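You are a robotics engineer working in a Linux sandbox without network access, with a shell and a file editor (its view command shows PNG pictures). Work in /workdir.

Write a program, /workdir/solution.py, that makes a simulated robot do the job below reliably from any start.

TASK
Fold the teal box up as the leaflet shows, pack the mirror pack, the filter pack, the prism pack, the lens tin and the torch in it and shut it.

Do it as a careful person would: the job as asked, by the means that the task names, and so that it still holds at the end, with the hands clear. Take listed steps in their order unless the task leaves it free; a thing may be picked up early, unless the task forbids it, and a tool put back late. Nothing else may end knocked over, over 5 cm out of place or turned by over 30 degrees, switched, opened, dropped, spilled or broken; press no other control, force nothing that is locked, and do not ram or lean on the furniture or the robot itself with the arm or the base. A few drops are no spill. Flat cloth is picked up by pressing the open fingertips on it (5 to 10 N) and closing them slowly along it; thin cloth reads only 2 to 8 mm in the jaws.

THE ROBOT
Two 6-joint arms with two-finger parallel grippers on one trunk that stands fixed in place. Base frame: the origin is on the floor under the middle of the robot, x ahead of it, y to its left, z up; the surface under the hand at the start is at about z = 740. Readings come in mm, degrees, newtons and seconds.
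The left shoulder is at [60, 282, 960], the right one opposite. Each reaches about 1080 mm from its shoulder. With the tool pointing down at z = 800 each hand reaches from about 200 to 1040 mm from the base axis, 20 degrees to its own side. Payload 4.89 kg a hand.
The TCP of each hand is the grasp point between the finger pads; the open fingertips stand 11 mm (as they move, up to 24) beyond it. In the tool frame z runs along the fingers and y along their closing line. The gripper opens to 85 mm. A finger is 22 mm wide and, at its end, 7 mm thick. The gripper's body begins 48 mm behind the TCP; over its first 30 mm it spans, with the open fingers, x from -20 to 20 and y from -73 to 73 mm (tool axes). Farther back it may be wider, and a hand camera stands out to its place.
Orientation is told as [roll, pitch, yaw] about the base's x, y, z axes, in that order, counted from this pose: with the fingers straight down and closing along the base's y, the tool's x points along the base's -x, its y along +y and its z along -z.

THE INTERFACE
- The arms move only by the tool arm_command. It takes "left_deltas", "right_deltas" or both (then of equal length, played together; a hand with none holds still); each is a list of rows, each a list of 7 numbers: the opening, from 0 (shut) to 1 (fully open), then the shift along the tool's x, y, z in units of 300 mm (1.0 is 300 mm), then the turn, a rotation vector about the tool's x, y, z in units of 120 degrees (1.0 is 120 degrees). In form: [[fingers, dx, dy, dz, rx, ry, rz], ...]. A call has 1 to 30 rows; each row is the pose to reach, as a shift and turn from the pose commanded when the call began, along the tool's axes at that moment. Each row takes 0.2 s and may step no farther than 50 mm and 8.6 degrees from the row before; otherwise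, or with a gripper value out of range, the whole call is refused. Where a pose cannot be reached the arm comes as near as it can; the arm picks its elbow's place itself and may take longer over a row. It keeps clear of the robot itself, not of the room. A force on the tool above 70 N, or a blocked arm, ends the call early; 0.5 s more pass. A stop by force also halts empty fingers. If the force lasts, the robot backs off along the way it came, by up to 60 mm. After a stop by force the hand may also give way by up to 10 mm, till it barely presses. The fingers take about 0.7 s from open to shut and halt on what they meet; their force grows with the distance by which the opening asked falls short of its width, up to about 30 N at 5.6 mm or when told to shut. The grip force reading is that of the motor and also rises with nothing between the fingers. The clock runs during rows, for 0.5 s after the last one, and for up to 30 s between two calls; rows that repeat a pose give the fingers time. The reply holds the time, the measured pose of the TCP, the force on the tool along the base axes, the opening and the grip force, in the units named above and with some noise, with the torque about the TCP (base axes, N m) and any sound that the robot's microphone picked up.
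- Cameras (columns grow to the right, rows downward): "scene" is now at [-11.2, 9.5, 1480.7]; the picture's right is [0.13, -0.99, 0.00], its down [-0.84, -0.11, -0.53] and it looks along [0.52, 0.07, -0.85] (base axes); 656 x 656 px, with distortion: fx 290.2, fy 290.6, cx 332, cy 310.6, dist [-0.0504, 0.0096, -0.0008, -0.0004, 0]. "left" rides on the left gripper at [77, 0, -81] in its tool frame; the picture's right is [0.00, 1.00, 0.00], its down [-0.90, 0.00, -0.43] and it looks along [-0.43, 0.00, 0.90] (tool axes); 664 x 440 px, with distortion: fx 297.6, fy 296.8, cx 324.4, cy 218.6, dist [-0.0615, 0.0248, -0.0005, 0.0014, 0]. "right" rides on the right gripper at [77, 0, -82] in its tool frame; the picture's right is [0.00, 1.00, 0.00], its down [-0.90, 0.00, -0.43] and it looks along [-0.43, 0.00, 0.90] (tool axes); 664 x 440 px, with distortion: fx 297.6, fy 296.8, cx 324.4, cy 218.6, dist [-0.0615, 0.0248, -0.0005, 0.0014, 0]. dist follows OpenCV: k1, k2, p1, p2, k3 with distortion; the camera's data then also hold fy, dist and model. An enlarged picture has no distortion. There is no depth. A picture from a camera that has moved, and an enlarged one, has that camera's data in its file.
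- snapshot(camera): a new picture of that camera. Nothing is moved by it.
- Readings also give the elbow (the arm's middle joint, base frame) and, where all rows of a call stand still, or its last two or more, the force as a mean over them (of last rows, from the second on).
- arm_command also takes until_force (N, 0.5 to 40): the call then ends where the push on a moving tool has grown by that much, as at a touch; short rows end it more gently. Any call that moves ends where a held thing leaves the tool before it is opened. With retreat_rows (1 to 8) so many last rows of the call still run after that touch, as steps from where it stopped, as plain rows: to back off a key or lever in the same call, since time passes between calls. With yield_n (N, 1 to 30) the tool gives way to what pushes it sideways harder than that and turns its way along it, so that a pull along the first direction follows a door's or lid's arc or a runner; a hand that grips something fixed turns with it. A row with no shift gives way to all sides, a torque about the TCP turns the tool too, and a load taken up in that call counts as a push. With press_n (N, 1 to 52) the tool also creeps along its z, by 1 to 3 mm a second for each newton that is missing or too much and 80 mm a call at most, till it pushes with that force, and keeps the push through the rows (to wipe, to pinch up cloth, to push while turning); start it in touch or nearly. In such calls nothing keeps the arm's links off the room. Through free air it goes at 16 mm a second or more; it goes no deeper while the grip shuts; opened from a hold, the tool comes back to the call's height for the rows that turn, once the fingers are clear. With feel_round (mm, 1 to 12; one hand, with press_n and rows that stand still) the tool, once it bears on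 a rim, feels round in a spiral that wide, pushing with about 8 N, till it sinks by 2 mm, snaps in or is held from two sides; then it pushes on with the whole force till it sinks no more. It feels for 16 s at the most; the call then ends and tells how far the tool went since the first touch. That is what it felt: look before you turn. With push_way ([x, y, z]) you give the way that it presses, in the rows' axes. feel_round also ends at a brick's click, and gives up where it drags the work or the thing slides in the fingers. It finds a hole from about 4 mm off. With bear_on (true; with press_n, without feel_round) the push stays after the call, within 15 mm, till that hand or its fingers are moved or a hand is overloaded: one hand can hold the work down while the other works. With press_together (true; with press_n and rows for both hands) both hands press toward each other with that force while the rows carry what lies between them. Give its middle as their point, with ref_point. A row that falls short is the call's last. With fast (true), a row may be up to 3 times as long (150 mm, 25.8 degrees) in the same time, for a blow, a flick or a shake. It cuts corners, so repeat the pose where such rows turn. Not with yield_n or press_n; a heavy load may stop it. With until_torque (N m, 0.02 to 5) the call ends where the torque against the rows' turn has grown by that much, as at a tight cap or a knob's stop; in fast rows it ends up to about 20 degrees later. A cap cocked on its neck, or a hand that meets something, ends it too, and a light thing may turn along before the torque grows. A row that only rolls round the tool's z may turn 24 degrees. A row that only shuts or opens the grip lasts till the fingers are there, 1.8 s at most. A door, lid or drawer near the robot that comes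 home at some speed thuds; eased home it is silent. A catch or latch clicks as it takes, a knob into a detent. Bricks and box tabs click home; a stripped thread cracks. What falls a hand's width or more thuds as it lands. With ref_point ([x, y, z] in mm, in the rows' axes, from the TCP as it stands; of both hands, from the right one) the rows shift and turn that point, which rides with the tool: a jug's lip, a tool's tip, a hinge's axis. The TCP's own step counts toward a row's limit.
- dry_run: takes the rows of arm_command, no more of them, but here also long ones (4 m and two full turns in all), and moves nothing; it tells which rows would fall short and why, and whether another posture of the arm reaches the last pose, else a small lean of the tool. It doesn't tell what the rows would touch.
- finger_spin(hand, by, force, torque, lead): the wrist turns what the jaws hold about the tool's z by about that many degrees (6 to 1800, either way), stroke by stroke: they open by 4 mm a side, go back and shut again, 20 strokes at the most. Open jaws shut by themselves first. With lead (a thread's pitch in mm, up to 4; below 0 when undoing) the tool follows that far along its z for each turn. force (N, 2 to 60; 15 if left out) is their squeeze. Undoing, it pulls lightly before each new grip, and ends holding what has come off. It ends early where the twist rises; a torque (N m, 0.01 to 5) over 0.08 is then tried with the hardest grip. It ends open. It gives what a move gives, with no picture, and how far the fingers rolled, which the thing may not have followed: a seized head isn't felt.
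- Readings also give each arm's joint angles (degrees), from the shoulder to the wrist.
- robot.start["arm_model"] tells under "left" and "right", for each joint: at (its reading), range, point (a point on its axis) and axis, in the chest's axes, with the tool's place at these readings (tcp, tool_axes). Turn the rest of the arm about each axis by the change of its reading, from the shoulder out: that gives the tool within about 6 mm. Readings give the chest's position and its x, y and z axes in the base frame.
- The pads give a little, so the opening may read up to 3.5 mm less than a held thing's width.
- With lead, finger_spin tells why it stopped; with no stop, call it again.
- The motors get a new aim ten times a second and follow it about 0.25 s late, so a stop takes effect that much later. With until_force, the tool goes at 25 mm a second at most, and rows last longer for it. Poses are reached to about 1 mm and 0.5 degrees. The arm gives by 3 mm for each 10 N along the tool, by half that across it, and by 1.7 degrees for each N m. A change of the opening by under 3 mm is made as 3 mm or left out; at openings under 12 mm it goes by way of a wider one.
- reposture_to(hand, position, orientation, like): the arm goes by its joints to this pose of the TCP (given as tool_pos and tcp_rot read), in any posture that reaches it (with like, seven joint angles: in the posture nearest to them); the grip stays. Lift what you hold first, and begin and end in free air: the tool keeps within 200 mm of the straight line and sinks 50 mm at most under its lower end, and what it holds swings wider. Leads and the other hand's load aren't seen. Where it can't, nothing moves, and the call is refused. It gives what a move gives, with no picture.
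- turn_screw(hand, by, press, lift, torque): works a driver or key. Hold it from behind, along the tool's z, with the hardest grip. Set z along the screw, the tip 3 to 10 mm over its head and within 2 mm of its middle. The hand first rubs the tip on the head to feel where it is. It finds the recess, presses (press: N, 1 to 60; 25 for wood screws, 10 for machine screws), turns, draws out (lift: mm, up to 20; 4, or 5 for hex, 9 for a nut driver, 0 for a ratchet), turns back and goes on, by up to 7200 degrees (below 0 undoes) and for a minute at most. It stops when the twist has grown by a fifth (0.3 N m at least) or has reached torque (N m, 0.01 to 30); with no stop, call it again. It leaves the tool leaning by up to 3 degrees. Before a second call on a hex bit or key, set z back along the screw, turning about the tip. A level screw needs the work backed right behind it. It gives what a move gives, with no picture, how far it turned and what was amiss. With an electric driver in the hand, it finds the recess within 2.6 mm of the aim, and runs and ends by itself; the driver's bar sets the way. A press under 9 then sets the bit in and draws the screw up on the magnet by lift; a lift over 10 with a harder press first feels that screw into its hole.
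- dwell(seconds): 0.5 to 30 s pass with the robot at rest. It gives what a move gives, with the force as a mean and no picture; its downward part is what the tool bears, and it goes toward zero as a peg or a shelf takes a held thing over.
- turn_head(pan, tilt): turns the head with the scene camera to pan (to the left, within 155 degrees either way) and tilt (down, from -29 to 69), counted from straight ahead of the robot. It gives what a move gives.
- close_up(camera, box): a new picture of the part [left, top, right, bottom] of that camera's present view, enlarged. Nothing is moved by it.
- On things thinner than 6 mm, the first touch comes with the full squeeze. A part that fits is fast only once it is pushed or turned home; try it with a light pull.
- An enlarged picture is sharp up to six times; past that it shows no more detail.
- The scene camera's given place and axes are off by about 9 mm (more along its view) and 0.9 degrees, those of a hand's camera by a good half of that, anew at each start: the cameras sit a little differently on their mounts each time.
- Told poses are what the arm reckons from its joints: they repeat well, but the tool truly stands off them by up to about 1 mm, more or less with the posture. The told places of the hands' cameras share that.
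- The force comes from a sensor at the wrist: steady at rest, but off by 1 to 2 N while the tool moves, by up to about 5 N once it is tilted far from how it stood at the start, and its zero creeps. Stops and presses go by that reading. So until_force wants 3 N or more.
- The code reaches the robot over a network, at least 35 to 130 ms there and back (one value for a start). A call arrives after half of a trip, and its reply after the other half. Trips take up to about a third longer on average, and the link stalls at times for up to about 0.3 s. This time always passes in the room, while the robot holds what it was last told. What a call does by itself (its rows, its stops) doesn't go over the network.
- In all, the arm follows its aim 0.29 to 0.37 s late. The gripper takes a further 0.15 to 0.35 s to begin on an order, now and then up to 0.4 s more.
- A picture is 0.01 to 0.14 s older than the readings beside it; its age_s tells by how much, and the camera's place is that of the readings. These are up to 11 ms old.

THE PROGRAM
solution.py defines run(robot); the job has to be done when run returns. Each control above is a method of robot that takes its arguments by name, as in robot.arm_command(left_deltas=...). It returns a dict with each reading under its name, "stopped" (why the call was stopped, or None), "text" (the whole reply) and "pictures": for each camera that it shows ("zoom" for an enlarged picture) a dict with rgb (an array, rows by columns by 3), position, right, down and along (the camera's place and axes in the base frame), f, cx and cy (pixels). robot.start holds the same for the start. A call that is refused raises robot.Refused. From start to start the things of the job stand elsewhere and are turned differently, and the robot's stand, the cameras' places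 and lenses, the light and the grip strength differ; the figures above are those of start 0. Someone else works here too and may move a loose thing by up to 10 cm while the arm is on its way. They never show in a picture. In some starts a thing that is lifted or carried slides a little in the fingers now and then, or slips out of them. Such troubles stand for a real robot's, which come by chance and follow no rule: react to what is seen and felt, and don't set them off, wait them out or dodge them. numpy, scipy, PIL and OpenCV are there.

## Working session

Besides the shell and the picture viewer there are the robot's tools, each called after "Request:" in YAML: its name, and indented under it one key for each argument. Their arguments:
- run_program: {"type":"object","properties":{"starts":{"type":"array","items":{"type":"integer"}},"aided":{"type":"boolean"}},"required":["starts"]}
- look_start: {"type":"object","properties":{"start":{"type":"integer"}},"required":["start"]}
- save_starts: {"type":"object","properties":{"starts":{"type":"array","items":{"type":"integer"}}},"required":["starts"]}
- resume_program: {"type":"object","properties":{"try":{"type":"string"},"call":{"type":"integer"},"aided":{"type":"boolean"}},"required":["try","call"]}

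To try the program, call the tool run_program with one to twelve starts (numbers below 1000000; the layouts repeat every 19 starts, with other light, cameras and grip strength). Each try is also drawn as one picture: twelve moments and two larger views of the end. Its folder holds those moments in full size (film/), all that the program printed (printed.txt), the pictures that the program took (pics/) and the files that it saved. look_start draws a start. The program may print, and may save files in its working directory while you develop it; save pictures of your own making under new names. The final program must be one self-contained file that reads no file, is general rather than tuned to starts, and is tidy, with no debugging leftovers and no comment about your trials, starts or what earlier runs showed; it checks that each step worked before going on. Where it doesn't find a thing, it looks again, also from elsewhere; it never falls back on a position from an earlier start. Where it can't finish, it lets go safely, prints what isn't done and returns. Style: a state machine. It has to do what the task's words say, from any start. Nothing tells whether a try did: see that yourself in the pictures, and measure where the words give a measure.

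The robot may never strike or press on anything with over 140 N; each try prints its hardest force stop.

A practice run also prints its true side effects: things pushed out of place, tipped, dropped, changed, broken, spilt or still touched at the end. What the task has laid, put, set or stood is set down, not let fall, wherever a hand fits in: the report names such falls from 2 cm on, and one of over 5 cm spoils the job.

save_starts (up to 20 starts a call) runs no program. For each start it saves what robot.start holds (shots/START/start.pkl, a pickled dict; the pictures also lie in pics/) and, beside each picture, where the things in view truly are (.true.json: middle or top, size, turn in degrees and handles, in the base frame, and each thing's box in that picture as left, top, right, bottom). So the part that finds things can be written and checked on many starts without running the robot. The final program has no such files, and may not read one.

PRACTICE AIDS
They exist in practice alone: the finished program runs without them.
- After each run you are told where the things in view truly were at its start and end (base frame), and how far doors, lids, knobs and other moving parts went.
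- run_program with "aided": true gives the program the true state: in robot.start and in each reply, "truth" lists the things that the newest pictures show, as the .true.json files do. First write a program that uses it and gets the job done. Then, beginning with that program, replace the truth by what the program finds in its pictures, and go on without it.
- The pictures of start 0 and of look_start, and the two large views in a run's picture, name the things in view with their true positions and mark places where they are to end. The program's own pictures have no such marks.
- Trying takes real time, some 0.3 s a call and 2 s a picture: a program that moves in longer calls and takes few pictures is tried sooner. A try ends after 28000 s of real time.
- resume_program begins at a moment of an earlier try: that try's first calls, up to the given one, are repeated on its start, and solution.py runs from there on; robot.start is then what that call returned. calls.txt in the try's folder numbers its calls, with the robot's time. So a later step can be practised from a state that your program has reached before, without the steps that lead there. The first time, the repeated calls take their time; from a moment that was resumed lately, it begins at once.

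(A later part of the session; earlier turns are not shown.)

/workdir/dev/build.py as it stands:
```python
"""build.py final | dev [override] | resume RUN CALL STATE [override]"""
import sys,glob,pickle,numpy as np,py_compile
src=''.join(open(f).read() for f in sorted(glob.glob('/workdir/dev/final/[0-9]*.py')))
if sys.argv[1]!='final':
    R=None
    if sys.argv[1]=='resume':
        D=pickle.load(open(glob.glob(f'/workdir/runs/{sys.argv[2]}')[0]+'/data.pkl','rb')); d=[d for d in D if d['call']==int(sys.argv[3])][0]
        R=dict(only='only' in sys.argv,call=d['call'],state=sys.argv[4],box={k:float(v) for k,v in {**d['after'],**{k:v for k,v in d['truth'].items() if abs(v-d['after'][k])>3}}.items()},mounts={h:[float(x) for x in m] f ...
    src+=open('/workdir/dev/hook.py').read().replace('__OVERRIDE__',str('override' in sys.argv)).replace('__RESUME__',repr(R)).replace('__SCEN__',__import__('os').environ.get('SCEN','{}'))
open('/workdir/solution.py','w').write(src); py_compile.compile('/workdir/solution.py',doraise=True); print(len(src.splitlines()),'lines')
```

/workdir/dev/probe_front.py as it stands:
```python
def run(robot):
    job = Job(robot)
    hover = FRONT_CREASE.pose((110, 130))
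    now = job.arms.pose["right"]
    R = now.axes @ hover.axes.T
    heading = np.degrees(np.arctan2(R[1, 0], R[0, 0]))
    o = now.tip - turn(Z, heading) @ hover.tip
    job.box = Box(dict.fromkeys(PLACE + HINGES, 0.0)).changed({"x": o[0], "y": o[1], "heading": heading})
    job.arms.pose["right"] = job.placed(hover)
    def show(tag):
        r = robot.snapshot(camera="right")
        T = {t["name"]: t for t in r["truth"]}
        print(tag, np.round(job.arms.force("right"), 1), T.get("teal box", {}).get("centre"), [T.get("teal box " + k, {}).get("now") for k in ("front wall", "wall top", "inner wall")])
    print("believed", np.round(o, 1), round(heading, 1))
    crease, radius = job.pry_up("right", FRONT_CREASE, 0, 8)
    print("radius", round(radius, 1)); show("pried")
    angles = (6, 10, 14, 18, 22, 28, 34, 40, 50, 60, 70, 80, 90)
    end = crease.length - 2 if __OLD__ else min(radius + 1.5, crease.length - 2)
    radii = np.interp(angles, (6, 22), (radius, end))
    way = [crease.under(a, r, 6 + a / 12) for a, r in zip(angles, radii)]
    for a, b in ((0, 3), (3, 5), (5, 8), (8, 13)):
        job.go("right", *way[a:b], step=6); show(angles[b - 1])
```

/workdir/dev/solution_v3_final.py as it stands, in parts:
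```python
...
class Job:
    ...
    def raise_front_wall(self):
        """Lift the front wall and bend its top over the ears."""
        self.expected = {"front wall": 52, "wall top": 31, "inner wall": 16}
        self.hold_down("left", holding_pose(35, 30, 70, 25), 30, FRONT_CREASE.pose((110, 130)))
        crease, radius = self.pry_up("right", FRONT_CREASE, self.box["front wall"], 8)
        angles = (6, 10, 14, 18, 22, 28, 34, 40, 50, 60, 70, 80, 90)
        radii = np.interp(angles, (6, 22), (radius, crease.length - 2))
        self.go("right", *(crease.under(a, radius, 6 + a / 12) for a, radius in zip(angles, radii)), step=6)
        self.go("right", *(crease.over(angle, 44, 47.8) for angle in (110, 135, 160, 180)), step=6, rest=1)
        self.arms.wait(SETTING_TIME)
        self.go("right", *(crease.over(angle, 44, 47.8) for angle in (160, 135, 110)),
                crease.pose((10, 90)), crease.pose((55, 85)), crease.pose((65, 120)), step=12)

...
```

Request:
resume_program:
  try: "076_start270"
  call: 162
  aided: true

```text
start 270: the program ran to its end; ended at 412 s after 1 calls; force stops 0; side effects: kit box is still touched; picture: runs/083_start270/film.png
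truly, at the start (base frame, mm): teal box middle [391.0, 214.0, 741.0], turned -69.0 degrees; mirror pack middle [332.0, -196.0, 753.0], turned 121.0 degrees; teal box inside top [392.0, 214.0, 743.0], turned -69.0 degrees; filter pack middle [285.0, -119.0, 752.0], turned 121.0 degrees; prism pack middle [404.0, -151.0, 755.0], turned 121.0 degrees; lens tin middle [358.0, -75.0, 753.0], turned 121.0 degrees; torch middle [454.0, -69.0, 753.0], turned 121.0 degrees; blue cloth middle [611.0, -359.0, 766.0], its own corners [[733.0, -355.0, 745.0], [625.0, -395.0, 745.0], [490.0, -385.0, 764.0], [623.0, -365.0, 792.0]], 20% lying open; teal box right lid wing middle [641.0, 204.0, 741.0], turned to 0.0 degrees (shut 90.0, open 0.0); teal box right back ear middle [538.0, 153.0, 741.0], turned to 0.0 degrees (shut 90.0, open 0.0); grey tray middle [635.0, -385.0, 752.0], turned 180.0 degrees; teal box lid middle [601.0, 296.0, 741.0], turned to 0.0 degrees (shut 90.0, open 0.0); teal box back wall middle [499.0, 256.0, 741.0], turned to -0.0 degrees (shut 90.0, open 0.0); kit box leaflet middle [885.0, -165.0, 873.0], turned -90.0 degrees; teal box lid flap middle [700.0, 335.0, 741.0], turned to 0.0 degrees (shut 90.0, open 0.0); teal box right side middle [431.0, 111.0, 741.0], turned to 0.0 degrees (shut 90.0, open 0.0)
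truly, at the end (base frame, mm): teal box middle [521.0, 289.0, 741.0], turned -89.0 degrees; teal box inside top [523.0, 289.0, 743.0], turned -89.0 degrees; torch middle [454.0, -69.0, 753.0], turned 121.0 degrees; teal box left back ear middle [610.0, 350.0, 766.0], turned to 86.6 degrees (shut 90.0, open 0.0); teal box left side middle [520.0, 376.0, 766.0], turned to 88.3 degrees (shut 90.0, open 0.0); teal box inner wall middle [351.0, 287.0, 742.0], turned to 0.7 degrees (shut 90.0, open 0.0); teal box wall top middle [378.0, 287.0, 742.0], turned to 0.6 degrees (shut 90.0, open 0.0); teal box back wall middle [637.0, 290.0, 741.0], turned to 0.2 degrees (shut 90.0, open 0.0); teal box front wall middle [405.0, 287.0, 742.0], turned to -0.0 degrees (shut 90.0, open 0.0); teal box left front ear middle [427.0, 346.0, 766.0], turned to 79.9 degrees (shut 90.0, open 0.0); teal box right front ear middle [429.0, 229.0, 767.0], turned to 80.2 degrees (shut 90.0, open 0.0); teal box right back ear middle [612.0, 229.0, 767.0], turned to 86.4 degrees (shut 90.0, open 0.0); teal box right side middle [522.0, 201.0, 766.0], turned to 87.5 degrees (shut 90.0, open 0.0); teal box lid middle [747.0, 291.0, 742.0], turned to -0.2 degrees (shut 90.0, open 0.0); teal box left lid wing middle [750.0, 392.0, 742.0], turned to 0.1 degrees (shut 90.0, open 0.0); teal box right lid wing middle [752.0, 190.0, 742.0], turned to 0.0 degrees (shut 90.0, open 0.0)
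truly, parts that move: teal box right lid wing turns from 90 (shut) to 0 (open) degrees: 0 at the start, 0 to 0 on the way, 0 at the end; teal box right back ear turns from 90 (shut) to 0 (open) degrees: 0 at the start, 0 to 86.4 on the way, 86.4 at the end; teal box lid turns from 90 (shut) to 0 (open) degrees: 0 at the start, -0.2 to 0 on the way, -0.2 at the end; teal box back wall turns from 90 (shut) to 0 (open) degrees: -0 at the start, -0 to 0.2 on the way, 0.2 at the end; teal box lid flap turns from 90 (shut) to 0 (open) degrees: 0 at the start, 0 to 0 on the way, -0 at the end; teal box right side turns from 90 (shut) to 0 (open) degrees: 0 at the start, 0 to 87.5 on the way, 87.5 at the end; teal box inner wall turns from 90 (shut) to 0 (open) degrees: 0.7 at the start, 0.7 to 0.7 on the way, 0.7 at the end; teal box left back ear turns from 90 (shut) to 0 (open) degrees: 86.6 at the start, 86.6 to 86.6 on the way, 86.6 at the end
start [0.  1.2 0.3] [521.0, 289.0, 741.0] [-0.0, 0.6, 0.7]
[-1.594e+02  1.000e-01  6.110e+01]
```

```bash
cd /workdir && sed -i 's/    job.arms.pose\["right"\] = job.placed(hover)/    job.arms.pose["right"] = job.placed(hover); job.box = job.box.changed({"x": o[0] + __BIAS__})/' dev/probe_front.py && cat dev/solution_v3_final.py > solution.py; sed 's/__OLD__/True/; s/__BIAS__/-1.5/' dev/probe_front.py >> solution.py
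```

```text
(no output)
```

Request:
resume_program:
  try: "076_start270"
  call: 152
  aided: true

```text
start 270: the program ran to its end; ended at 418 s after 18 calls; force stops 0; side effects: kit box is still touched; picture: runs/084_start270/film.png
truly, at the start (base frame, mm): teal box middle [391.0, 214.0, 741.0], turned -69.0 degrees; mirror pack middle [332.0, -196.0, 753.0], turned 121.0 degrees; teal box inside top [392.0, 214.0, 743.0], turned -69.0 degrees; filter pack middle [285.0, -119.0, 752.0], turned 121.0 degrees; prism pack middle [404.0, -151.0, 755.0], turned 121.0 degrees; lens tin middle [358.0, -75.0, 753.0], turned 121.0 degrees; torch middle [454.0, -69.0, 753.0], turned 121.0 degrees; blue cloth middle [611.0, -359.0, 766.0], its own corners [[733.0, -355.0, 745.0], [625.0, -395.0, 745.0], [490.0, -385.0, 764.0], [623.0, -365.0, 792.0]], 20% lying open; teal box right lid wing middle [641.0, 204.0, 741.0], turned to 0.0 degrees (shut 90.0, open 0.0); teal box right back ear middle [538.0, 153.0, 741.0], turned to 0.0 degrees (shut 90.0, open 0.0); grey tray middle [635.0, -385.0, 752.0], turned 180.0 degrees; teal box lid middle [601.0, 296.0, 741.0], turned to 0.0 degrees (shut 90.0, open 0.0); teal box back wall middle [499.0, 256.0, 741.0], turned to -0.0 degrees (shut 90.0, open 0.0); kit box leaflet middle [885.0, -165.0, 873.0], turned -90.0 degrees; teal box lid flap middle [700.0, 335.0, 741.0], turned to 0.0 degrees (shut 90.0, open 0.0); teal box right side middle [431.0, 111.0, 741.0], turned to 0.0 degrees (shut 90.0, open 0.0)
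truly, at the end (base frame, mm): teal box middle [521.0, 289.0, 741.0], turned -90.0 degrees; teal box inside top [523.0, 289.0, 743.0], turned -90.0 degrees; teal box left back ear middle [610.0, 350.0, 766.0], turned to 86.6 degrees (shut 90.0, open 0.0); teal box left side middle [520.0, 376.0, 766.0], turned to 88.3 degrees (shut 90.0, open 0.0); teal box back wall middle [637.0, 290.0, 741.0], turned to 0.2 degrees (shut 90.0, open 0.0); teal box left front ear middle [427.0, 346.0, 766.0], turned to 79.9 degrees (shut 90.0, open 0.0); teal box right front ear middle [428.0, 229.0, 767.0], turned to 80.2 degrees (shut 90.0, open 0.0); teal box front wall middle [405.0, 288.0, 742.0], turned to -0.0 degrees (shut 90.0, open 0.0); teal box wall top middle [378.0, 288.0, 742.0], turned to 0.7 degrees (shut 90.0, open 0.0); teal box right back ear middle [611.0, 229.0, 767.0], turned to 86.4 degrees (shut 90.0, open 0.0); teal box inner wall middle [351.0, 287.0, 742.0], turned to 0.9 degrees (shut 90.0, open 0.0); teal box right side middle [522.0, 201.0, 766.0], turned to 87.5 degrees (shut 90.0, open 0.0); teal box lid middle [747.0, 290.0, 742.0], turned to -0.2 degrees (shut 90.0, open 0.0); teal box right lid wing middle [751.0, 190.0, 742.0], turned to 0.0 degrees (shut 90.0, open 0.0); orange t-shirt middle [645.0, 705.0, 746.0], its own corners (two of the hem, then the upper outer ends) [[811.0, 829.0, 742.0], [479.0, 829.0, 742.0], [576.0, 726.0, 745.0], [714.0, 721.0, 745.0]], the middle of its top edge [645.0, 805.0, 746.0], 49% lying open; cream goods tray middle [381.0, -113.0, 746.0], turned 121.0 degrees
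truly, parts that move: teal box right lid wing turns from 90 (shut) to 0 (open) degrees: 0 at the start, 0 to 0 on the way, 0 at the end; teal box right back ear turns from 90 (shut) to 0 (open) degrees: 0 at the start, 0 to 86.4 on the way, 86.4 at the end; teal box lid turns from 90 (shut) to 0 (open) degrees: 0 at the start, -0.2 to 0 on the way, -0.2 at the end; teal box back wall turns from 90 (shut) to 0 (open) degrees: -0 at the start, -0 to 0.2 on the way, 0.2 at the end; teal box lid flap turns from 90 (shut) to 0 (open) degrees: 0 at the start, 0 to 0 on the way, 0 at the end; teal box right side turns from 90 (shut) to 0 (open) degrees: 0 at the start, 0 to 87.5 on the way, 87.5 at the end; teal box left back ear turns from 90 (shut) to 0 (open) degrees: 86.6 at the start, 86.6 to 86.6 on the way, 86.6 at the end; teal box left side turns from 90 (shut) to 0 (open) degrees: 88.3 at the start, 88.3 to 88.3 on the way, 88.3 at the end
believed [516.7 288.8 740.7] 0.2
radius 96.8
pried [-6.2  0.1  3.2] [521.0, 289.0, 741.0] [2.0, 1.0, 0.7]
14 [-0.2  2.3 -0.3] [521.0, 289.0, 741.0] [7.9, 4.1, 3.5]
22 [0.2 1.3 0.1] [521.0, 289.0, 741.0] [-0.0, 0.7, 0.9]
40 [0.4 1.1 0.2] [521.0, 289.0, 741.0] [-0.0, 0.7, 0.9]
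90 [-0.3  1.4  1. ] [521.0, 289.0, 741.0] [-0.0, 0.7, 0.9]
```

```bash
cd /workdir && cat dev/solution_v3_final.py > solution.py; sed 's/__OLD__/False/; s/__BIAS__/-1.5/' dev/probe_front.py >> solution.py
```

```text
(no output)
```

Request:
resume_program:
  try: "076_start270"
  call: 152
  aided: true

```text
start 270: the program ran to its end; ended at 418 s after 18 calls; force stops 0; side effects: kit box is still touched; kit box inner is still touched; picture: runs/085_start270/film.png
truly, at the start (base frame, mm): teal box middle [391.0, 214.0, 741.0], turned -69.0 degrees; mirror pack middle [332.0, -196.0, 753.0], turned 121.0 degrees; teal box inside top [392.0, 214.0, 743.0], turned -69.0 degrees; filter pack middle [285.0, -119.0, 752.0], turned 121.0 degrees; prism pack middle [404.0, -151.0, 755.0], turned 121.0 degrees; lens tin middle [358.0, -75.0, 753.0], turned 121.0 degrees; torch middle [454.0, -69.0, 753.0], turned 121.0 degrees; blue cloth middle [611.0, -359.0, 766.0], its own corners [[733.0, -355.0, 745.0], [625.0, -395.0, 745.0], [490.0, -385.0, 764.0], [623.0, -365.0, 792.0]], 20% lying open; teal box right lid wing middle [641.0, 204.0, 741.0], turned to 0.0 degrees (shut 90.0, open 0.0); teal box right back ear middle [538.0, 153.0, 741.0], turned to 0.0 degrees (shut 90.0, open 0.0); grey tray middle [635.0, -385.0, 752.0], turned 180.0 degrees; teal box lid middle [601.0, 296.0, 741.0], turned to 0.0 degrees (shut 90.0, open 0.0); teal box back wall middle [499.0, 256.0, 741.0], turned to -0.0 degrees (shut 90.0, open 0.0); kit box leaflet middle [885.0, -165.0, 873.0], turned -90.0 degrees; teal box lid flap middle [700.0, 335.0, 741.0], turned to 0.0 degrees (shut 90.0, open 0.0); teal box right side middle [431.0,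 111.0, 741.0], turned to 0.0 degrees (shut 90.0, open 0.0)
truly, at the end (base frame, mm): teal box middle [521.0, 289.0, 741.0], turned -90.0 degrees; teal box inner wall middle [420.0, 288.0, 814.0], turned to 10.7 degrees (shut 90.0, open 0.0); teal box wall top middle [411.0, 288.0, 789.0], turned to 34.1 degrees (shut 90.0, open 0.0); teal box left back ear middle [611.0, 352.0, 768.0], turned to 86.6 degrees (shut 90.0, open 0.0); teal box left side middle [521.0, 378.0, 765.0], turned to 83.3 degrees (shut 90.0, open 0.0); teal box front wall middle [420.0, 288.0, 764.0], turned to 66.2 degrees (shut 90.0, open 0.0); teal box back wall middle [637.0, 290.0, 741.0], turned to 0.2 degrees (shut 90.0, open 0.0); teal box left front ear middle [430.0, 348.0, 769.0], turned to 85.3 degrees (shut 90.0, open 0.0); teal box right front ear middle [431.0, 228.0, 769.0], turned to 85.3 degrees (shut 90.0, open 0.0); teal box right back ear middle [612.0, 227.0, 768.0], turned to 86.4 degrees (shut 90.0, open 0.0); teal box right side middle [522.0, 199.0, 765.0], turned to 83.1 degrees (shut 90.0, open 0.0); teal box lid middle [748.0, 290.0, 742.0], turned to -0.2 degrees (shut 90.0, open 0.0); teal box left lid wing middle [750.0, 391.0, 742.0], turned to 0.1 degrees (shut 90.0, open 0.0); teal box right lid wing middle [751.0, 190.0, 742.0], turned to 0.0 degrees (shut 90.0, open 0.0); orange t-shirt middle [645.0, 705.0, 746.0], its own corners (two of the hem, then the upper outer ends) [[811.0, 829.0, 742.0], [479.0, 829.0, 742.0], [576.0, 726.0, 745.0], [714.0, 721.0, 745.0]], the middle of its top edge [645.0, 805.0, 746.0], 49% lying open; cream goods tray middle [381.0, -113.0, 746.0], turned 121.0 degrees
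truly, parts that move: teal box right lid wing turns from 90 (shut) to 0 (open) degrees: 0 at the start, 0 to 0 on the way, 0 at the end; teal box right back ear turns from 90 (shut) to 0 (open) degrees: 0 at the start, 0 to 86.4 on the way, 86.4 at the end; teal box lid turns from 90 (shut) to 0 (open) degrees: 0 at the start, -0.2 to 0 on the way, -0.2 at the end; teal box back wall turns from 90 (shut) to 0 (open) degrees: -0 at the start, -0 to 0.2 on the way, 0.2 at the end; teal box lid flap turns from 90 (shut) to 0 (open) degrees: 0 at the start, 0 to 0 on the way, 0 at the end; teal box right side turns from 90 (shut) to 0 (open) degrees: 0 at the start, 0 to 87.5 on the way, 83.1 at the end; teal box left back ear turns from 90 (shut) to 0 (open) degrees: 86.6 at the start, 86.6 to 86.6 on the way, 86.6 at the end; teal box left side turns from 90 (shut) to 0 (open) degrees: 88.3 at the start, 83.3 to 88.3 on the way, 83.3 at the end
believed [516.7 288.8 740.7] 0.2
radius 96.8
pried [-6.   0.2  3.4] [521.0, 289.0, 741.0] [2.1, 0.9, 0.7]
14 [-4.1  1.4  0.1] [521.0, 289.0, 741.0] [7.0, 4.6, 4.0]
22 [-3.6  2.3 -0.1] [521.0, 289.0, 741.0] [11.3, 7.3, 6.4]
40 [-5.6  0.4  1.8] [521.0, 289.0, 741.0] [21.0, 14.5, 13.3]
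90 [-2.4  1.2  3.5] [521.0, 289.0, 741.0] [66.2, 34.1, 10.8]
```

```bash
cd /workdir && python3 - <<'EOF'
p='dev/final/60_job.py'; s=open(p).read()
old="        radii = np.interp(angles, (6, 22), (radius, crease.length - 2))\n"
new="        radii = np.interp(angles, (6, 22), (radius, min(radius + 1.5, crease.length - 2)))\n"
assert s.count(old)==1
open(p,'w').write(s.replace(old,new))
EOF
cat dev/solution_v3_final.py > solution.py; sed 's/__OLD__/False/; s/__BIAS__/-3.5/' dev/probe_front.py >> solution.py
```

```text
(no output)
```

Request:
resume_program:
  try: "076_start270"
  call: 152
  aided: true

```text
start 270: the program ran to its end; ended at 418 s after 18 calls; force stops 0; side effects: kit box is still touched; kit box inner is still touched; picture: runs/086_start270/film.png
truly, at the start (base frame, mm): teal box middle [391.0, 214.0, 741.0], turned -69.0 degrees; mirror pack middle [332.0, -196.0, 753.0], turned 121.0 degrees; teal box inside top [392.0, 214.0, 743.0], turned -69.0 degrees; filter pack middle [285.0, -119.0, 752.0], turned 121.0 degrees; prism pack middle [404.0, -151.0, 755.0], turned 121.0 degrees; lens tin middle [358.0, -75.0, 753.0], turned 121.0 degrees; torch middle [454.0, -69.0, 753.0], turned 121.0 degrees; blue cloth middle [611.0, -359.0, 766.0], its own corners [[733.0, -355.0, 745.0], [625.0, -395.0, 745.0], [490.0, -385.0, 764.0], [623.0, -365.0, 792.0]], 20% lying open; teal box right lid wing middle [641.0, 204.0, 741.0], turned to 0.0 degrees (shut 90.0, open 0.0); teal box right back ear middle [538.0, 153.0, 741.0], turned to 0.0 degrees (shut 90.0, open 0.0); grey tray middle [635.0, -385.0, 752.0], turned 180.0 degrees; teal box lid middle [601.0, 296.0, 741.0], turned to 0.0 degrees (shut 90.0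, open 0.0); teal box back wall middle [499.0, 256.0, 741.0], turned to -0.0 degrees (shut 90.0, open 0.0); kit box leaflet middle [885.0, -165.0, 873.0], turned -90.0 degrees; teal box lid flap middle [700.0, 335.0, 741.0], turned to 0.0 degrees (shut 90.0, open 0.0); teal box right side middle [431.0, 111.0, 741.0], turned to 0.0 degrees (shut 90.0, open 0.0)
truly, at the end (base frame, mm): teal box middle [521.0, 289.0, 741.0], turned -90.0 degrees; teal box inner wall middle [419.0, 288.0, 816.0], turned to 9.0 degrees (shut 90.0, open 0.0); teal box wall top middle [412.0, 288.0, 790.0], turned to 28.7 degrees (shut 90.0, open 0.0); teal box left back ear middle [610.0, 352.0, 768.0], turned to 86.6 degrees (shut 90.0, open 0.0); teal box left side middle [520.0, 378.0, 765.0], turned to 83.2 degrees (shut 90.0, open 0.0); teal box front wall middle [420.0, 288.0, 764.0], turned to 68.7 degrees (shut 90.0, open 0.0); teal box back wall middle [637.0, 289.0, 741.0], turned to 0.2 degrees (shut 90.0, open 0.0); teal box left front ear middle [430.0, 348.0, 769.0], turned to 85.8 degrees (shut 90.0, open 0.0); teal box right front ear middle [431.0, 227.0, 769.0], turned to 85.7 degrees (shut 90.0, open 0.0); teal box right back ear middle [611.0, 227.0, 768.0], turned to 86.4 degrees (shut 90.0, open 0.0); teal box right side middle [521.0, 199.0, 765.0], turned to 83.0 degrees (shut 90.0, open 0.0); teal box lid middle [747.0, 290.0, 742.0], turned to -0.2 degrees (shut 90.0, open 0.0); teal box left lid wing middle [750.0, 391.0, 742.0], turned to 0.1 degrees (shut 90.0, open 0.0); teal box right lid wing middle [751.0, 189.0, 742.0], turned to 0.0 degrees (shut 90.0, open 0.0); teal box lid flap middle [853.0, 291.0, 742.0], turned to -0.0 degrees (shut 90.0, open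 0.0); orange t-shirt middle [645.0, 705.0, 746.0], its own corners (two of the hem, then the upper outer ends) [[811.0, 829.0, 742.0], [479.0, 829.0, 742.0], [576.0, 726.0, 745.0], [714.0, 721.0, 745.0]], the middle of its top edge [645.0, 805.0, 746.0], 49% lying open
truly, parts that move: teal box right lid wing turns from 90 (shut) to 0 (open) degrees: 0 at the start, 0 to 0 on the way, 0 at the end; teal box right back ear turns from 90 (shut) to 0 (open) degrees: 0 at the start, 0 to 86.4 on the way, 86.4 at the end; teal box lid turns from 90 (shut) to 0 (open) degrees: 0 at the start, -0.2 to 0 on the way, -0.2 at the end; teal box back wall turns from 90 (shut) to 0 (open) degrees: -0 at the start, -0 to 0.2 on the way, 0.2 at the end; teal box lid flap turns from 90 (shut) to 0 (open) degrees: 0 at the start, 0 to 0 on the way, -0 at the end; teal box right side turns from 90 (shut) to 0 (open) degrees: 0 at the start, 0 to 87.5 on the way, 83 at the end; teal box left back ear turns from 90 (shut) to 0 (open) degrees: 86.6 at the start, 86.6 to 86.6 on the way, 86.6 at the end; teal box left side turns from 90 (shut) to 0 (open) degrees: 88.3 at the start, 83.2 to 88.3 on the way, 83.2 at the end
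believed [516.7 288.8 740.7] 0.2
radius 95.6
pried [-3.2  0.7  1.3] [520.0, 288.0, 741.0] [2.2, 1.0, 0.7]
14 [-2.9 -0.3  0.2] [520.0, 289.0, 741.0] [7.6, 4.3, 3.7]
22 [-3.5  1.   0.2] [520.0, 289.0, 741.0] [11.7, 7.3, 6.4]
40 [-6.1  1.1  3. ] [521.0, 289.0, 741.0] [22.4, 13.3, 12.1]
90 [-2.3  2.4  2.7] [521.0, 289.0, 741.0] [68.6, 28.8, 9.1]
```

```bash
cd /workdir && cat dev/solution_v3_final.py > solution.py; sed 's/__OLD__/False/; s/__BIAS__/2.0/' dev/probe_front.py >> solution.py
```

```text
(no output)
```

Request:
resume_program:
  try: "076_start270"
  call: 152
  aided: true

```text
start 270: the program ran to its end; ended at 417 s after 17 calls; force stops 0; side effects: kit box is still touched; kit box inner is still touched; picture: runs/087_start270/film.png
truly, at the start (base frame, mm): teal box middle [391.0, 214.0, 741.0], turned -69.0 degrees; mirror pack middle [332.0, -196.0, 753.0], turned 121.0 degrees; teal box inside top [392.0, 214.0, 743.0], turned -69.0 degrees; filter pack middle [285.0, -119.0, 752.0], turned 121.0 degrees; prism pack middle [404.0, -151.0, 755.0], turned 121.0 degrees; lens tin middle [358.0, -75.0, 753.0], turned 121.0 degrees; torch middle [454.0, -69.0, 753.0], turned 121.0 degrees; blue cloth middle [611.0, -359.0, 766.0], its own corners [[733.0, -355.0, 745.0], [625.0, -395.0, 745.0], [490.0, -385.0, 764.0], [623.0, -365.0, 792.0]], 20% lying open; teal box right lid wing middle [641.0, 204.0, 741.0], turned to 0.0 degrees (shut 90.0, open 0.0); teal box right back ear middle [538.0, 153.0, 741.0], turned to 0.0 degrees (shut 90.0, open 0.0); grey tray middle [635.0, -385.0, 752.0], turned 180.0 degrees; teal box lid middle [601.0, 296.0, 741.0], turned to 0.0 degrees (shut 90.0, open 0.0); teal box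 back wall middle [499.0, 256.0, 741.0], turned to -0.0 degrees (shut 90.0, open 0.0); kit box leaflet middle [885.0, -165.0, 873.0], turned -90.0 degrees; teal box lid flap middle [700.0, 335.0, 741.0], turned to 0.0 degrees (shut 90.0, open 0.0); teal box right side middle [431.0, 111.0, 741.0], turned to 0.0 degrees (shut 90.0, open 0.0)
truly, at the end (base frame, mm): teal box middle [521.0, 289.0, 741.0], turned -90.0 degrees; teal box inner wall middle [426.0, 288.0, 819.0], turned to 7.1 degrees (shut 90.0, open 0.0); teal box wall top middle [421.0, 288.0, 792.0], turned to 14.5 degrees (shut 90.0, open 0.0); teal box left back ear middle [610.0, 352.0, 768.0], turned to 86.6 degrees (shut 90.0, open 0.0); teal box left side middle [520.0, 378.0, 765.0], turned to 83.3 degrees (shut 90.0, open 0.0); teal box front wall middle [425.0, 288.0, 765.0], turned to 79.4 degrees (shut 90.0, open 0.0); teal box back wall middle [637.0, 290.0, 741.0], turned to 0.2 degrees (shut 90.0, open 0.0); teal box left front ear middle [431.0, 348.0, 769.0], turned to 87.8 degrees (shut 90.0, open 0.0); teal box right front ear middle [432.0, 228.0, 769.0], turned to 87.7 degrees (shut 90.0, open 0.0); teal box right back ear middle [611.0, 227.0, 768.0], turned to 86.4 degrees (shut 90.0, open 0.0); teal box right side middle [522.0, 199.0, 765.0], turned to 83.0 degrees (shut 90.0, open 0.0); teal box lid middle [747.0, 290.0, 742.0], turned to -0.1 degrees (shut 90.0, open 0.0); teal box right lid wing middle [751.0, 190.0, 742.0], turned to 0.0 degrees (shut 90.0, open 0.0); orange t-shirt middle [645.0, 705.0, 746.0], its own corners (two of the hem, then the upper outer ends) [[811.0, 829.0, 742.0], [479.0, 829.0, 742.0], [576.0, 726.0, 745.0], [714.0, 721.0, 745.0]], the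 middle of its top edge [645.0, 805.0, 746.0], 49% lying open; cream goods tray middle [381.0, -113.0, 746.0], turned 121.0 degrees
truly, parts that move: teal box right lid wing turns from 90 (shut) to 0 (open) degrees: 0 at the start, 0 to 0 on the way, 0 at the end; teal box right back ear turns from 90 (shut) to 0 (open) degrees: 0 at the start, 0 to 86.4 on the way, 86.4 at the end; teal box lid turns from 90 (shut) to 0 (open) degrees: 0 at the start, -0.1 to 0 on the way, -0.1 at the end; teal box back wall turns from 90 (shut) to 0 (open) degrees: -0 at the start, -0 to 0.2 on the way, 0.2 at the end; teal box lid flap turns from 90 (shut) to 0 (open) degrees: 0 at the start, 0 to 0 on the way, 0 at the end; teal box right side turns from 90 (shut) to 0 (open) degrees: 0 at the start, 0 to 87.5 on the way, 83 at the end; teal box left back ear turns from 90 (shut) to 0 (open) degrees: 86.6 at the start, 86.6 to 86.6 on the way, 86.6 at the end; teal box left side turns from 90 (shut) to 0 (open) degrees: 88.3 at the start, 83.3 to 88.3 on the way, 83.3 at the end
believed [516.7 288.8 740.7] 0.2
radius 100.3
pried [-6.   0.2  4. ] [521.0, 289.0, 741.0] [2.2, 0.9, 0.6]
14 [-3.4  0.8  0.1] [521.0, 289.0, 741.0] [7.7, 4.5, 3.9]
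22 [-3.2  1.6 -0.9] [521.0, 289.0, 741.0] [12.2, 7.4, 6.4]
40 [-5.7  0.   1.9] [521.0, 289.0, 741.0] [23.4, 13.7, 12.4]
90 [-1.8  1.3  2.3] [521.0, 289.0, 741.0] [79.4, 14.5, 7.1]
```

```bash
cd /workdir && python3 dev/build.py final && cp solution.py dev/solution_v4_final.py && cp -r dev/final dev/final_v4 && diff solution.py dev/solution_v3_final.py
```

```text
1554 lines
1137c1137
<         radii = np.interp(angles, (6, 22), (radius, min(radius + 1.5, crease.length - 2)))
---
>         radii = np.interp(angles, (6, 22), (radius, crease.length - 2))
```

Request:
run_program:
  starts: [272,273,274,275,276,277,278,279,280,281,282,283]

```text
start 272: the program ran to its end; ended at 1209 s after 524 calls; force stops 0; side effects: none; picture: runs/088_start272/film.png
truly, at the start (base frame, mm): teal box middle [495.0, 92.0, 741.0], turned -50.0 degrees; mirror pack middle [482.0, -207.0, 753.0], turned -92.0 degrees; teal box inside top [496.0, 93.0, 743.0], turned -50.0 degrees; filter pack middle [479.0, -297.0, 752.0], turned -92.0 degrees; prism pack middle [397.0, -203.0, 755.0], turned -92.0 degrees; lens tin middle [394.0, -293.0, 753.0], turned -92.0 degrees; torch middle [310.0, -245.0, 753.0], turned -92.0 degrees; blue cloth middle [611.0, -459.0, 766.0], its own corners [[733.0, -455.0, 745.0], [625.0, -495.0, 745.0], [490.0, -485.0, 764.0], [623.0, -465.0, 792.0]], 20% lying open; grey tray middle [635.0, -485.0, 752.0], turned 180.0 degrees; teal box right side middle [566.0, 7.0, 741.0], turned to 0.0 degrees (shut 90.0, open 0.0); teal box right back ear middle [654.0, 82.0, 741.0], turned to 0.0 degrees (shut 90.0, open 0.0); teal box right front ear middle [476.0, -68.0, 741.0], turned to -0.0 degrees (shut 90.0, open 0.0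); teal box back wall middle [583.0, 167.0, 741.0], turned to -0.0 degrees (shut 90.0, open 0.0); teal box front wall middle [406.0, 17.0, 741.0], turned to -0.0 degrees (shut 90.0, open 0.0); teal box wall top middle [385.0, 0.0, 741.0], turned to -0.0 degrees (shut 90.0, open 0.0); teal box inner wall middle [364.0, -18.0, 741.0], turned to 0.0 degrees (shut 90.0, open 0.0)
truly, at the end (base frame, mm): teal box middle [440.0, 292.0, 741.0], turned -89.0 degrees; teal box inside top [442.0, 292.0, 743.0], turned -89.0 degrees; teal box left lid wing middle [441.0, 374.0, 770.0], turned to 87.7 degrees (shut 90.0, open 0.0); teal box left side middle [439.0, 378.0, 766.0], turned to 89.6 degrees (shut 90.0, open 0.0); cream goods tray middle [395.0, -248.0, 746.0], turned -92.0 degrees; orange t-shirt middle [645.0, 605.0, 746.0], its own corners (two of the hem, then the upper outer ends) [[811.0, 729.0, 742.0], [479.0, 729.0, 742.0], [576.0, 626.0, 745.0], [714.0, 621.0, 745.0]], the middle of its top edge [645.0, 705.0, 746.0], 49% lying open; teal box lid middle [445.0, 292.0, 789.0], turned to 90.5 degrees (shut 90.0, open 0.0); teal box right side middle [442.0, 205.0, 766.0], turned to 89.6 degrees (shut 90.0, open 0.0); teal box right lid wing middle [444.0, 209.0, 770.0], turned to 87.7 degrees (shut 90.0, open 0.0); teal box wall top middle [352.0, 290.0, 789.0], turned to 93.0 degrees (shut 90.0, open 0.0); teal box back wall middle [532.0, 293.0, 766.0], turned to 89.8 degrees (shut 90.0, open 0.0); teal box lid flap middle [359.0, 290.0, 769.0], turned to 89.6 degrees (shut 90.0, open 0.0); teal box inner wall middle [356.0, 290.0, 766.0], turned to 86.1 degrees (shut 90.0, open 0.0); teal box front wall middle [348.0, 290.0, 766.0], turned to 89.4 degrees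 (shut 90.0, open 0.0)
truly, parts that move: teal box right side turns from 90 (shut) to 0 (open) degrees: 0 at the start, 0 to 146.9 on the way, 89.6 at the end; teal box right back ear turns from 90 (shut) to 0 (open) degrees: 0 at the start, -28.4 to 145.2 on the way, 89.6 at the end; teal box right front ear turns from 90 (shut) to 0 (open) degrees: -0 at the start, -28.5 to 137.6 on the way, 89.6 at the end; teal box back wall turns from 90 (shut) to 0 (open) degrees: -0 at the start, -0 to 90.4 on the way, 89.8 at the end; teal box front wall turns from 90 (shut) to 0 (open) degrees: -0 at the start, -0 to 91 on the way, 89.4 at the end; teal box wall top turns from 90 (shut) to 0 (open) degrees: -0 at the start, -0 to 97.7 on the way, 93 at the end; teal box inner wall turns from 90 (shut) to 0 (open) degrees: 0 at the start, 0 to 109.1 on the way, 86.1 at the end; teal box left back ear turns from 90 (shut) to 0 (open) degrees: 0 at the start, -27.9 to 145.6 on the way, 89.6 at the end
The box is packed and shut.

start 273: the program ran to its end; ended at 1298 s after 559 calls; force stops 0; side effects: none; picture: runs/088_start273/film.png
truly, at the start (base frame, mm): teal box middle [420.0, 222.0, 741.0], turned -47.0 degrees; mirror pack middle [482.0, -100.0, 753.0], turned -93.0 degrees; teal box inside top [421.0, 223.0, 743.0], turned -47.0 degrees; filter pack middle [478.0, -190.0, 752.0], turned -93.0 degrees; prism pack middle [397.0, -96.0, 755.0], turned -93.0 degrees; lens tin middle [393.0, -186.0, 753.0], turned -93.0 degrees; torch middle [310.0, -137.0, 753.0], turned -93.0 degrees; teal box right side middle [495.0, 141.0, 741.0], turned to 0.0 degrees (shut 90.0, open 0.0); teal box right back ear middle [580.0, 220.0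, 741.0], turned to 0.0 degrees (shut 90.0, open 0.0); blue cloth middle [611.0, -359.0, 766.0], its own corners [[733.0, -355.0, 745.0], [625.0, -395.0, 745.0], [490.0, -385.0, 764.0], [623.0, -365.0, 792.0]], 20% lying open; teal box right front ear middle [409.0, 61.0, 741.0], turned to -0.0 degrees (shut 90.0, open 0.0); teal box back wall middle [505.0, 301.0, 741.0], turned to -0.0 degrees (shut 90.0, open 0.0); grey tray middle [635.0, -385.0, 752.0], turned 180.0 degrees; teal box right lid wing middle [657.0, 305.0, 741.0], turned to 0.0 degrees (shut 90.0, open 0.0); teal box front wall middle [335.0, 143.0, 741.0], turned to -0.0 degrees (shut 90.0, open 0.0); teal box wall top middle [315.0, 125.0, 741.0], turned to -0.0 degrees (shut 90.0, open 0.0)
truly, at the end (base frame, mm): teal box middle [437.0, 296.0, 741.0], turned -88.0 degrees; teal box inside top [439.0, 296.0, 743.0], turned -88.0 degrees; cream goods tray middle [395.0, -141.0, 746.0], turned -93.0 degrees; teal box left lid wing middle [438.0, 379.0, 770.0], turned to 87.8 degrees (shut 90.0, open 0.0); teal box left side middle [434.0, 382.0, 766.0], turned to 89.6 degrees (shut 90.0, open 0.0); orange t-shirt middle [645.0, 705.0, 746.0], its own corners (two of the hem, then the upper outer ends) [[811.0, 829.0, 742.0], [479.0, 829.0, 742.0], [576.0, 726.0, 745.0], [714.0, 721.0, 745.0]], the middle of its top edge [645.0, 805.0, 746.0], 49% lying open; teal box lid middle [443.0, 296.0, 789.0], turned to 91.6 degrees (shut 90.0, open 0.0); teal box right side middle [440.0, 209.0, 766.0], turned to 89.5 degrees (shut 90.0, open 0.0); teal box right lid wing middle [443.0, 213.0, 770.0], turned to 87.7 degrees (shut 90.0, open 0.0); teal box wall top middle [349.0, 293.0, 789.0], turned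 to 91.8 degrees (shut 90.0, open 0.0); teal box back wall middle [529.0, 299.0, 766.0], turned to 88.7 degrees (shut 90.0, open 0.0); teal box lid flap middle [356.0, 293.0, 769.0], turned to 88.3 degrees (shut 90.0, open 0.0); teal box inner wall middle [353.0, 293.0, 766.0], turned to 87.4 degrees (shut 90.0, open 0.0); teal box front wall middle [345.0, 293.0, 766.0], turned to 89.4 degrees (shut 90.0, open 0.0); blue cloth middle [611.0, -359.0, 766.0], its own corners [[733.0, -355.0, 745.0], [625.0, -395.0, 745.0], [490.0, -385.0, 764.0], [623.0, -365.0, 792.0]], 20% lying open; grey tray middle [635.0, -385.0, 752.0], turned 180.0 degrees
truly, parts that move: teal box right side turns from 90 (shut) to 0 (open) degrees: 0 at the start, 0 to 146.6 on the way, 89.5 at the end; teal box right back ear turns from 90 (shut) to 0 (open) degrees: 0 at the start, -27.9 to 145.3 on the way, 89.5 at the end; teal box right front ear turns from 90 (shut) to 0 (open) degrees: -0 at the start, -27.9 to 138.5 on the way, 89.6 at the end; teal box back wall turns from 90 (shut) to 0 (open) degrees: -0 at the start, -0.4 to 90.3 on the way, 88.7 at the end; teal box right lid wing turns from 90 (shut) to 0 (open) degrees: 0 at the start, 0 to 127.4 on the way, 87.7 at the end; teal box front wall turns from 90 (shut) to 0 (open) degrees: -0 at the start, -0 to 90.8 on the way, 89.4 at the end; teal box wall top turns from 90 (shut) to 0 (open) degrees: -0 at the start, -0 to 97.9 on the way, 91.8 at the end; teal box inner wall turns from 90 (shut) to 0 (open) degrees: 0 at the start, 0 to 107.9 on the way, 87.4 at the end
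pack_good: the fingers don't get round the mirror pack
The box is packed and shut.

start 274: the program ran to its end; ended at 1170 s after 539 calls; force stops 0; side effects: none; picture: runs/088_start274/film.png
truly, at the start (base frame, mm): teal box middle [535.0, 177.0, 741.0], turned -83.0 degrees; mirror pack middle [479.0, -131.0, 753.0], turned -92.0 degrees; teal box inside top [537.0, 178.0, 743.0], turned -83.0 degrees; filter pack middle [476.0, -221.0, 752.0], turned -92.0 degrees; prism pack middle [394.0, -128.0, 755.0], turned -92.0 degrees; lens tin middle [391.0, -217.0, 753.0], turned -92.0 degrees; torch middle [308.0, -169.0, 753.0], turned -92.0 degrees; teal box right side middle [548.0, 68.0, 741.0], turned to 0.0 degrees (shut 90.0, open 0.0); teal box back wall middle [650.0, 191.0, 741.0], turned to -0.0 degrees (shut 90.0, open 0.0); teal box front wall middle [420.0, 163.0, 741.0], turned to -0.0 degrees (shut 90.0, open 0.0); teal box left side middle [522.0, 287.0, 741.0], turned to 0.0 degrees (shut 90.0, open 0.0); teal box right back ear middle [663.0, 82.0, 741.0], turned to 0.0 degrees (shut 90.0, open 0.0); teal box wall top middle [393.0, 160.0, 741.0], turned to -0.0 degrees (shut 90.0, open 0.0); teal box right front ear middle [432.0, 54.0, 741.0], turned to -0.0 degrees (shut 90.0, open 0.0); teal box inner wall middle [366.0, 157.0, 741.0], turned to 0.0 degrees (shut 90.0, open 0.0); teal box left back ear middle [636.0, 301.0, 741.0], turned to 0.0 degrees (shut 90.0, open 0.0)
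truly, at the end (base frame, mm): teal box middle [437.0, 292.0, 741.0], turned -90.0 degrees; teal box inside top [439.0, 292.0, 743.0], turned -90.0 degrees; cream goods tray middle [393.0, -173.0, 746.0], turned -92.0 degrees; teal box left lid wing middle [441.0, 375.0, 771.0], turned to 87.7 degrees (shut 90.0, open 0.0); teal box left side middle [438.0, 379.0, 766.0], turned to 89.3 degrees (shut 90.0, open 0.0); orange t-shirt middle [645.0, 655.0, 746.0], its own corners (two of the hem, then the upper outer ends) [[811.0, 779.0, 742.0], [478.0, 779.0, 742.0], [576.0, 676.0, 745.0], [713.0, 672.0, 745.0]], the middle of its top edge [645.0, 755.0, 746.0], 49% lying open; teal box lid middle [443.0, 292.0, 789.0], turned to 91.5 degrees (shut 90.0, open 0.0); teal box right side middle [437.0, 205.0, 766.0], turned to 89.2 degrees (shut 90.0, open 0.0); teal box right lid wing middle [440.0, 209.0, 771.0], turned to 87.7 degrees (shut 90.0, open 0.0); teal box wall top middle [349.0, 293.0, 790.0], turned to 90.5 degrees (shut 90.0, open 0.0); teal box back wall middle [529.0, 291.0, 766.0], turned to 88.6 degrees (shut 90.0, open 0.0); teal box lid flap middle [357.0, 293.0, 769.0], turned to 88.3 degrees (shut 90.0, open 0.0); teal box inner wall middle [353.0, 293.0, 766.0], turned to 88.7 degrees (shut 90.0, open 0.0); teal box front wall middle [345.0, 293.0, 766.0], turned to 89.4 degrees (shut 90.0, open 0.0); blue cloth middle [611.0, -408.0, 766.0], its own corners [[733.0, -405.0, 745.0], [625.0, -445.0, 745.0], [490.0, -435.0, 764.0], [623.0, -415.0, 792.0]], 20% lying open
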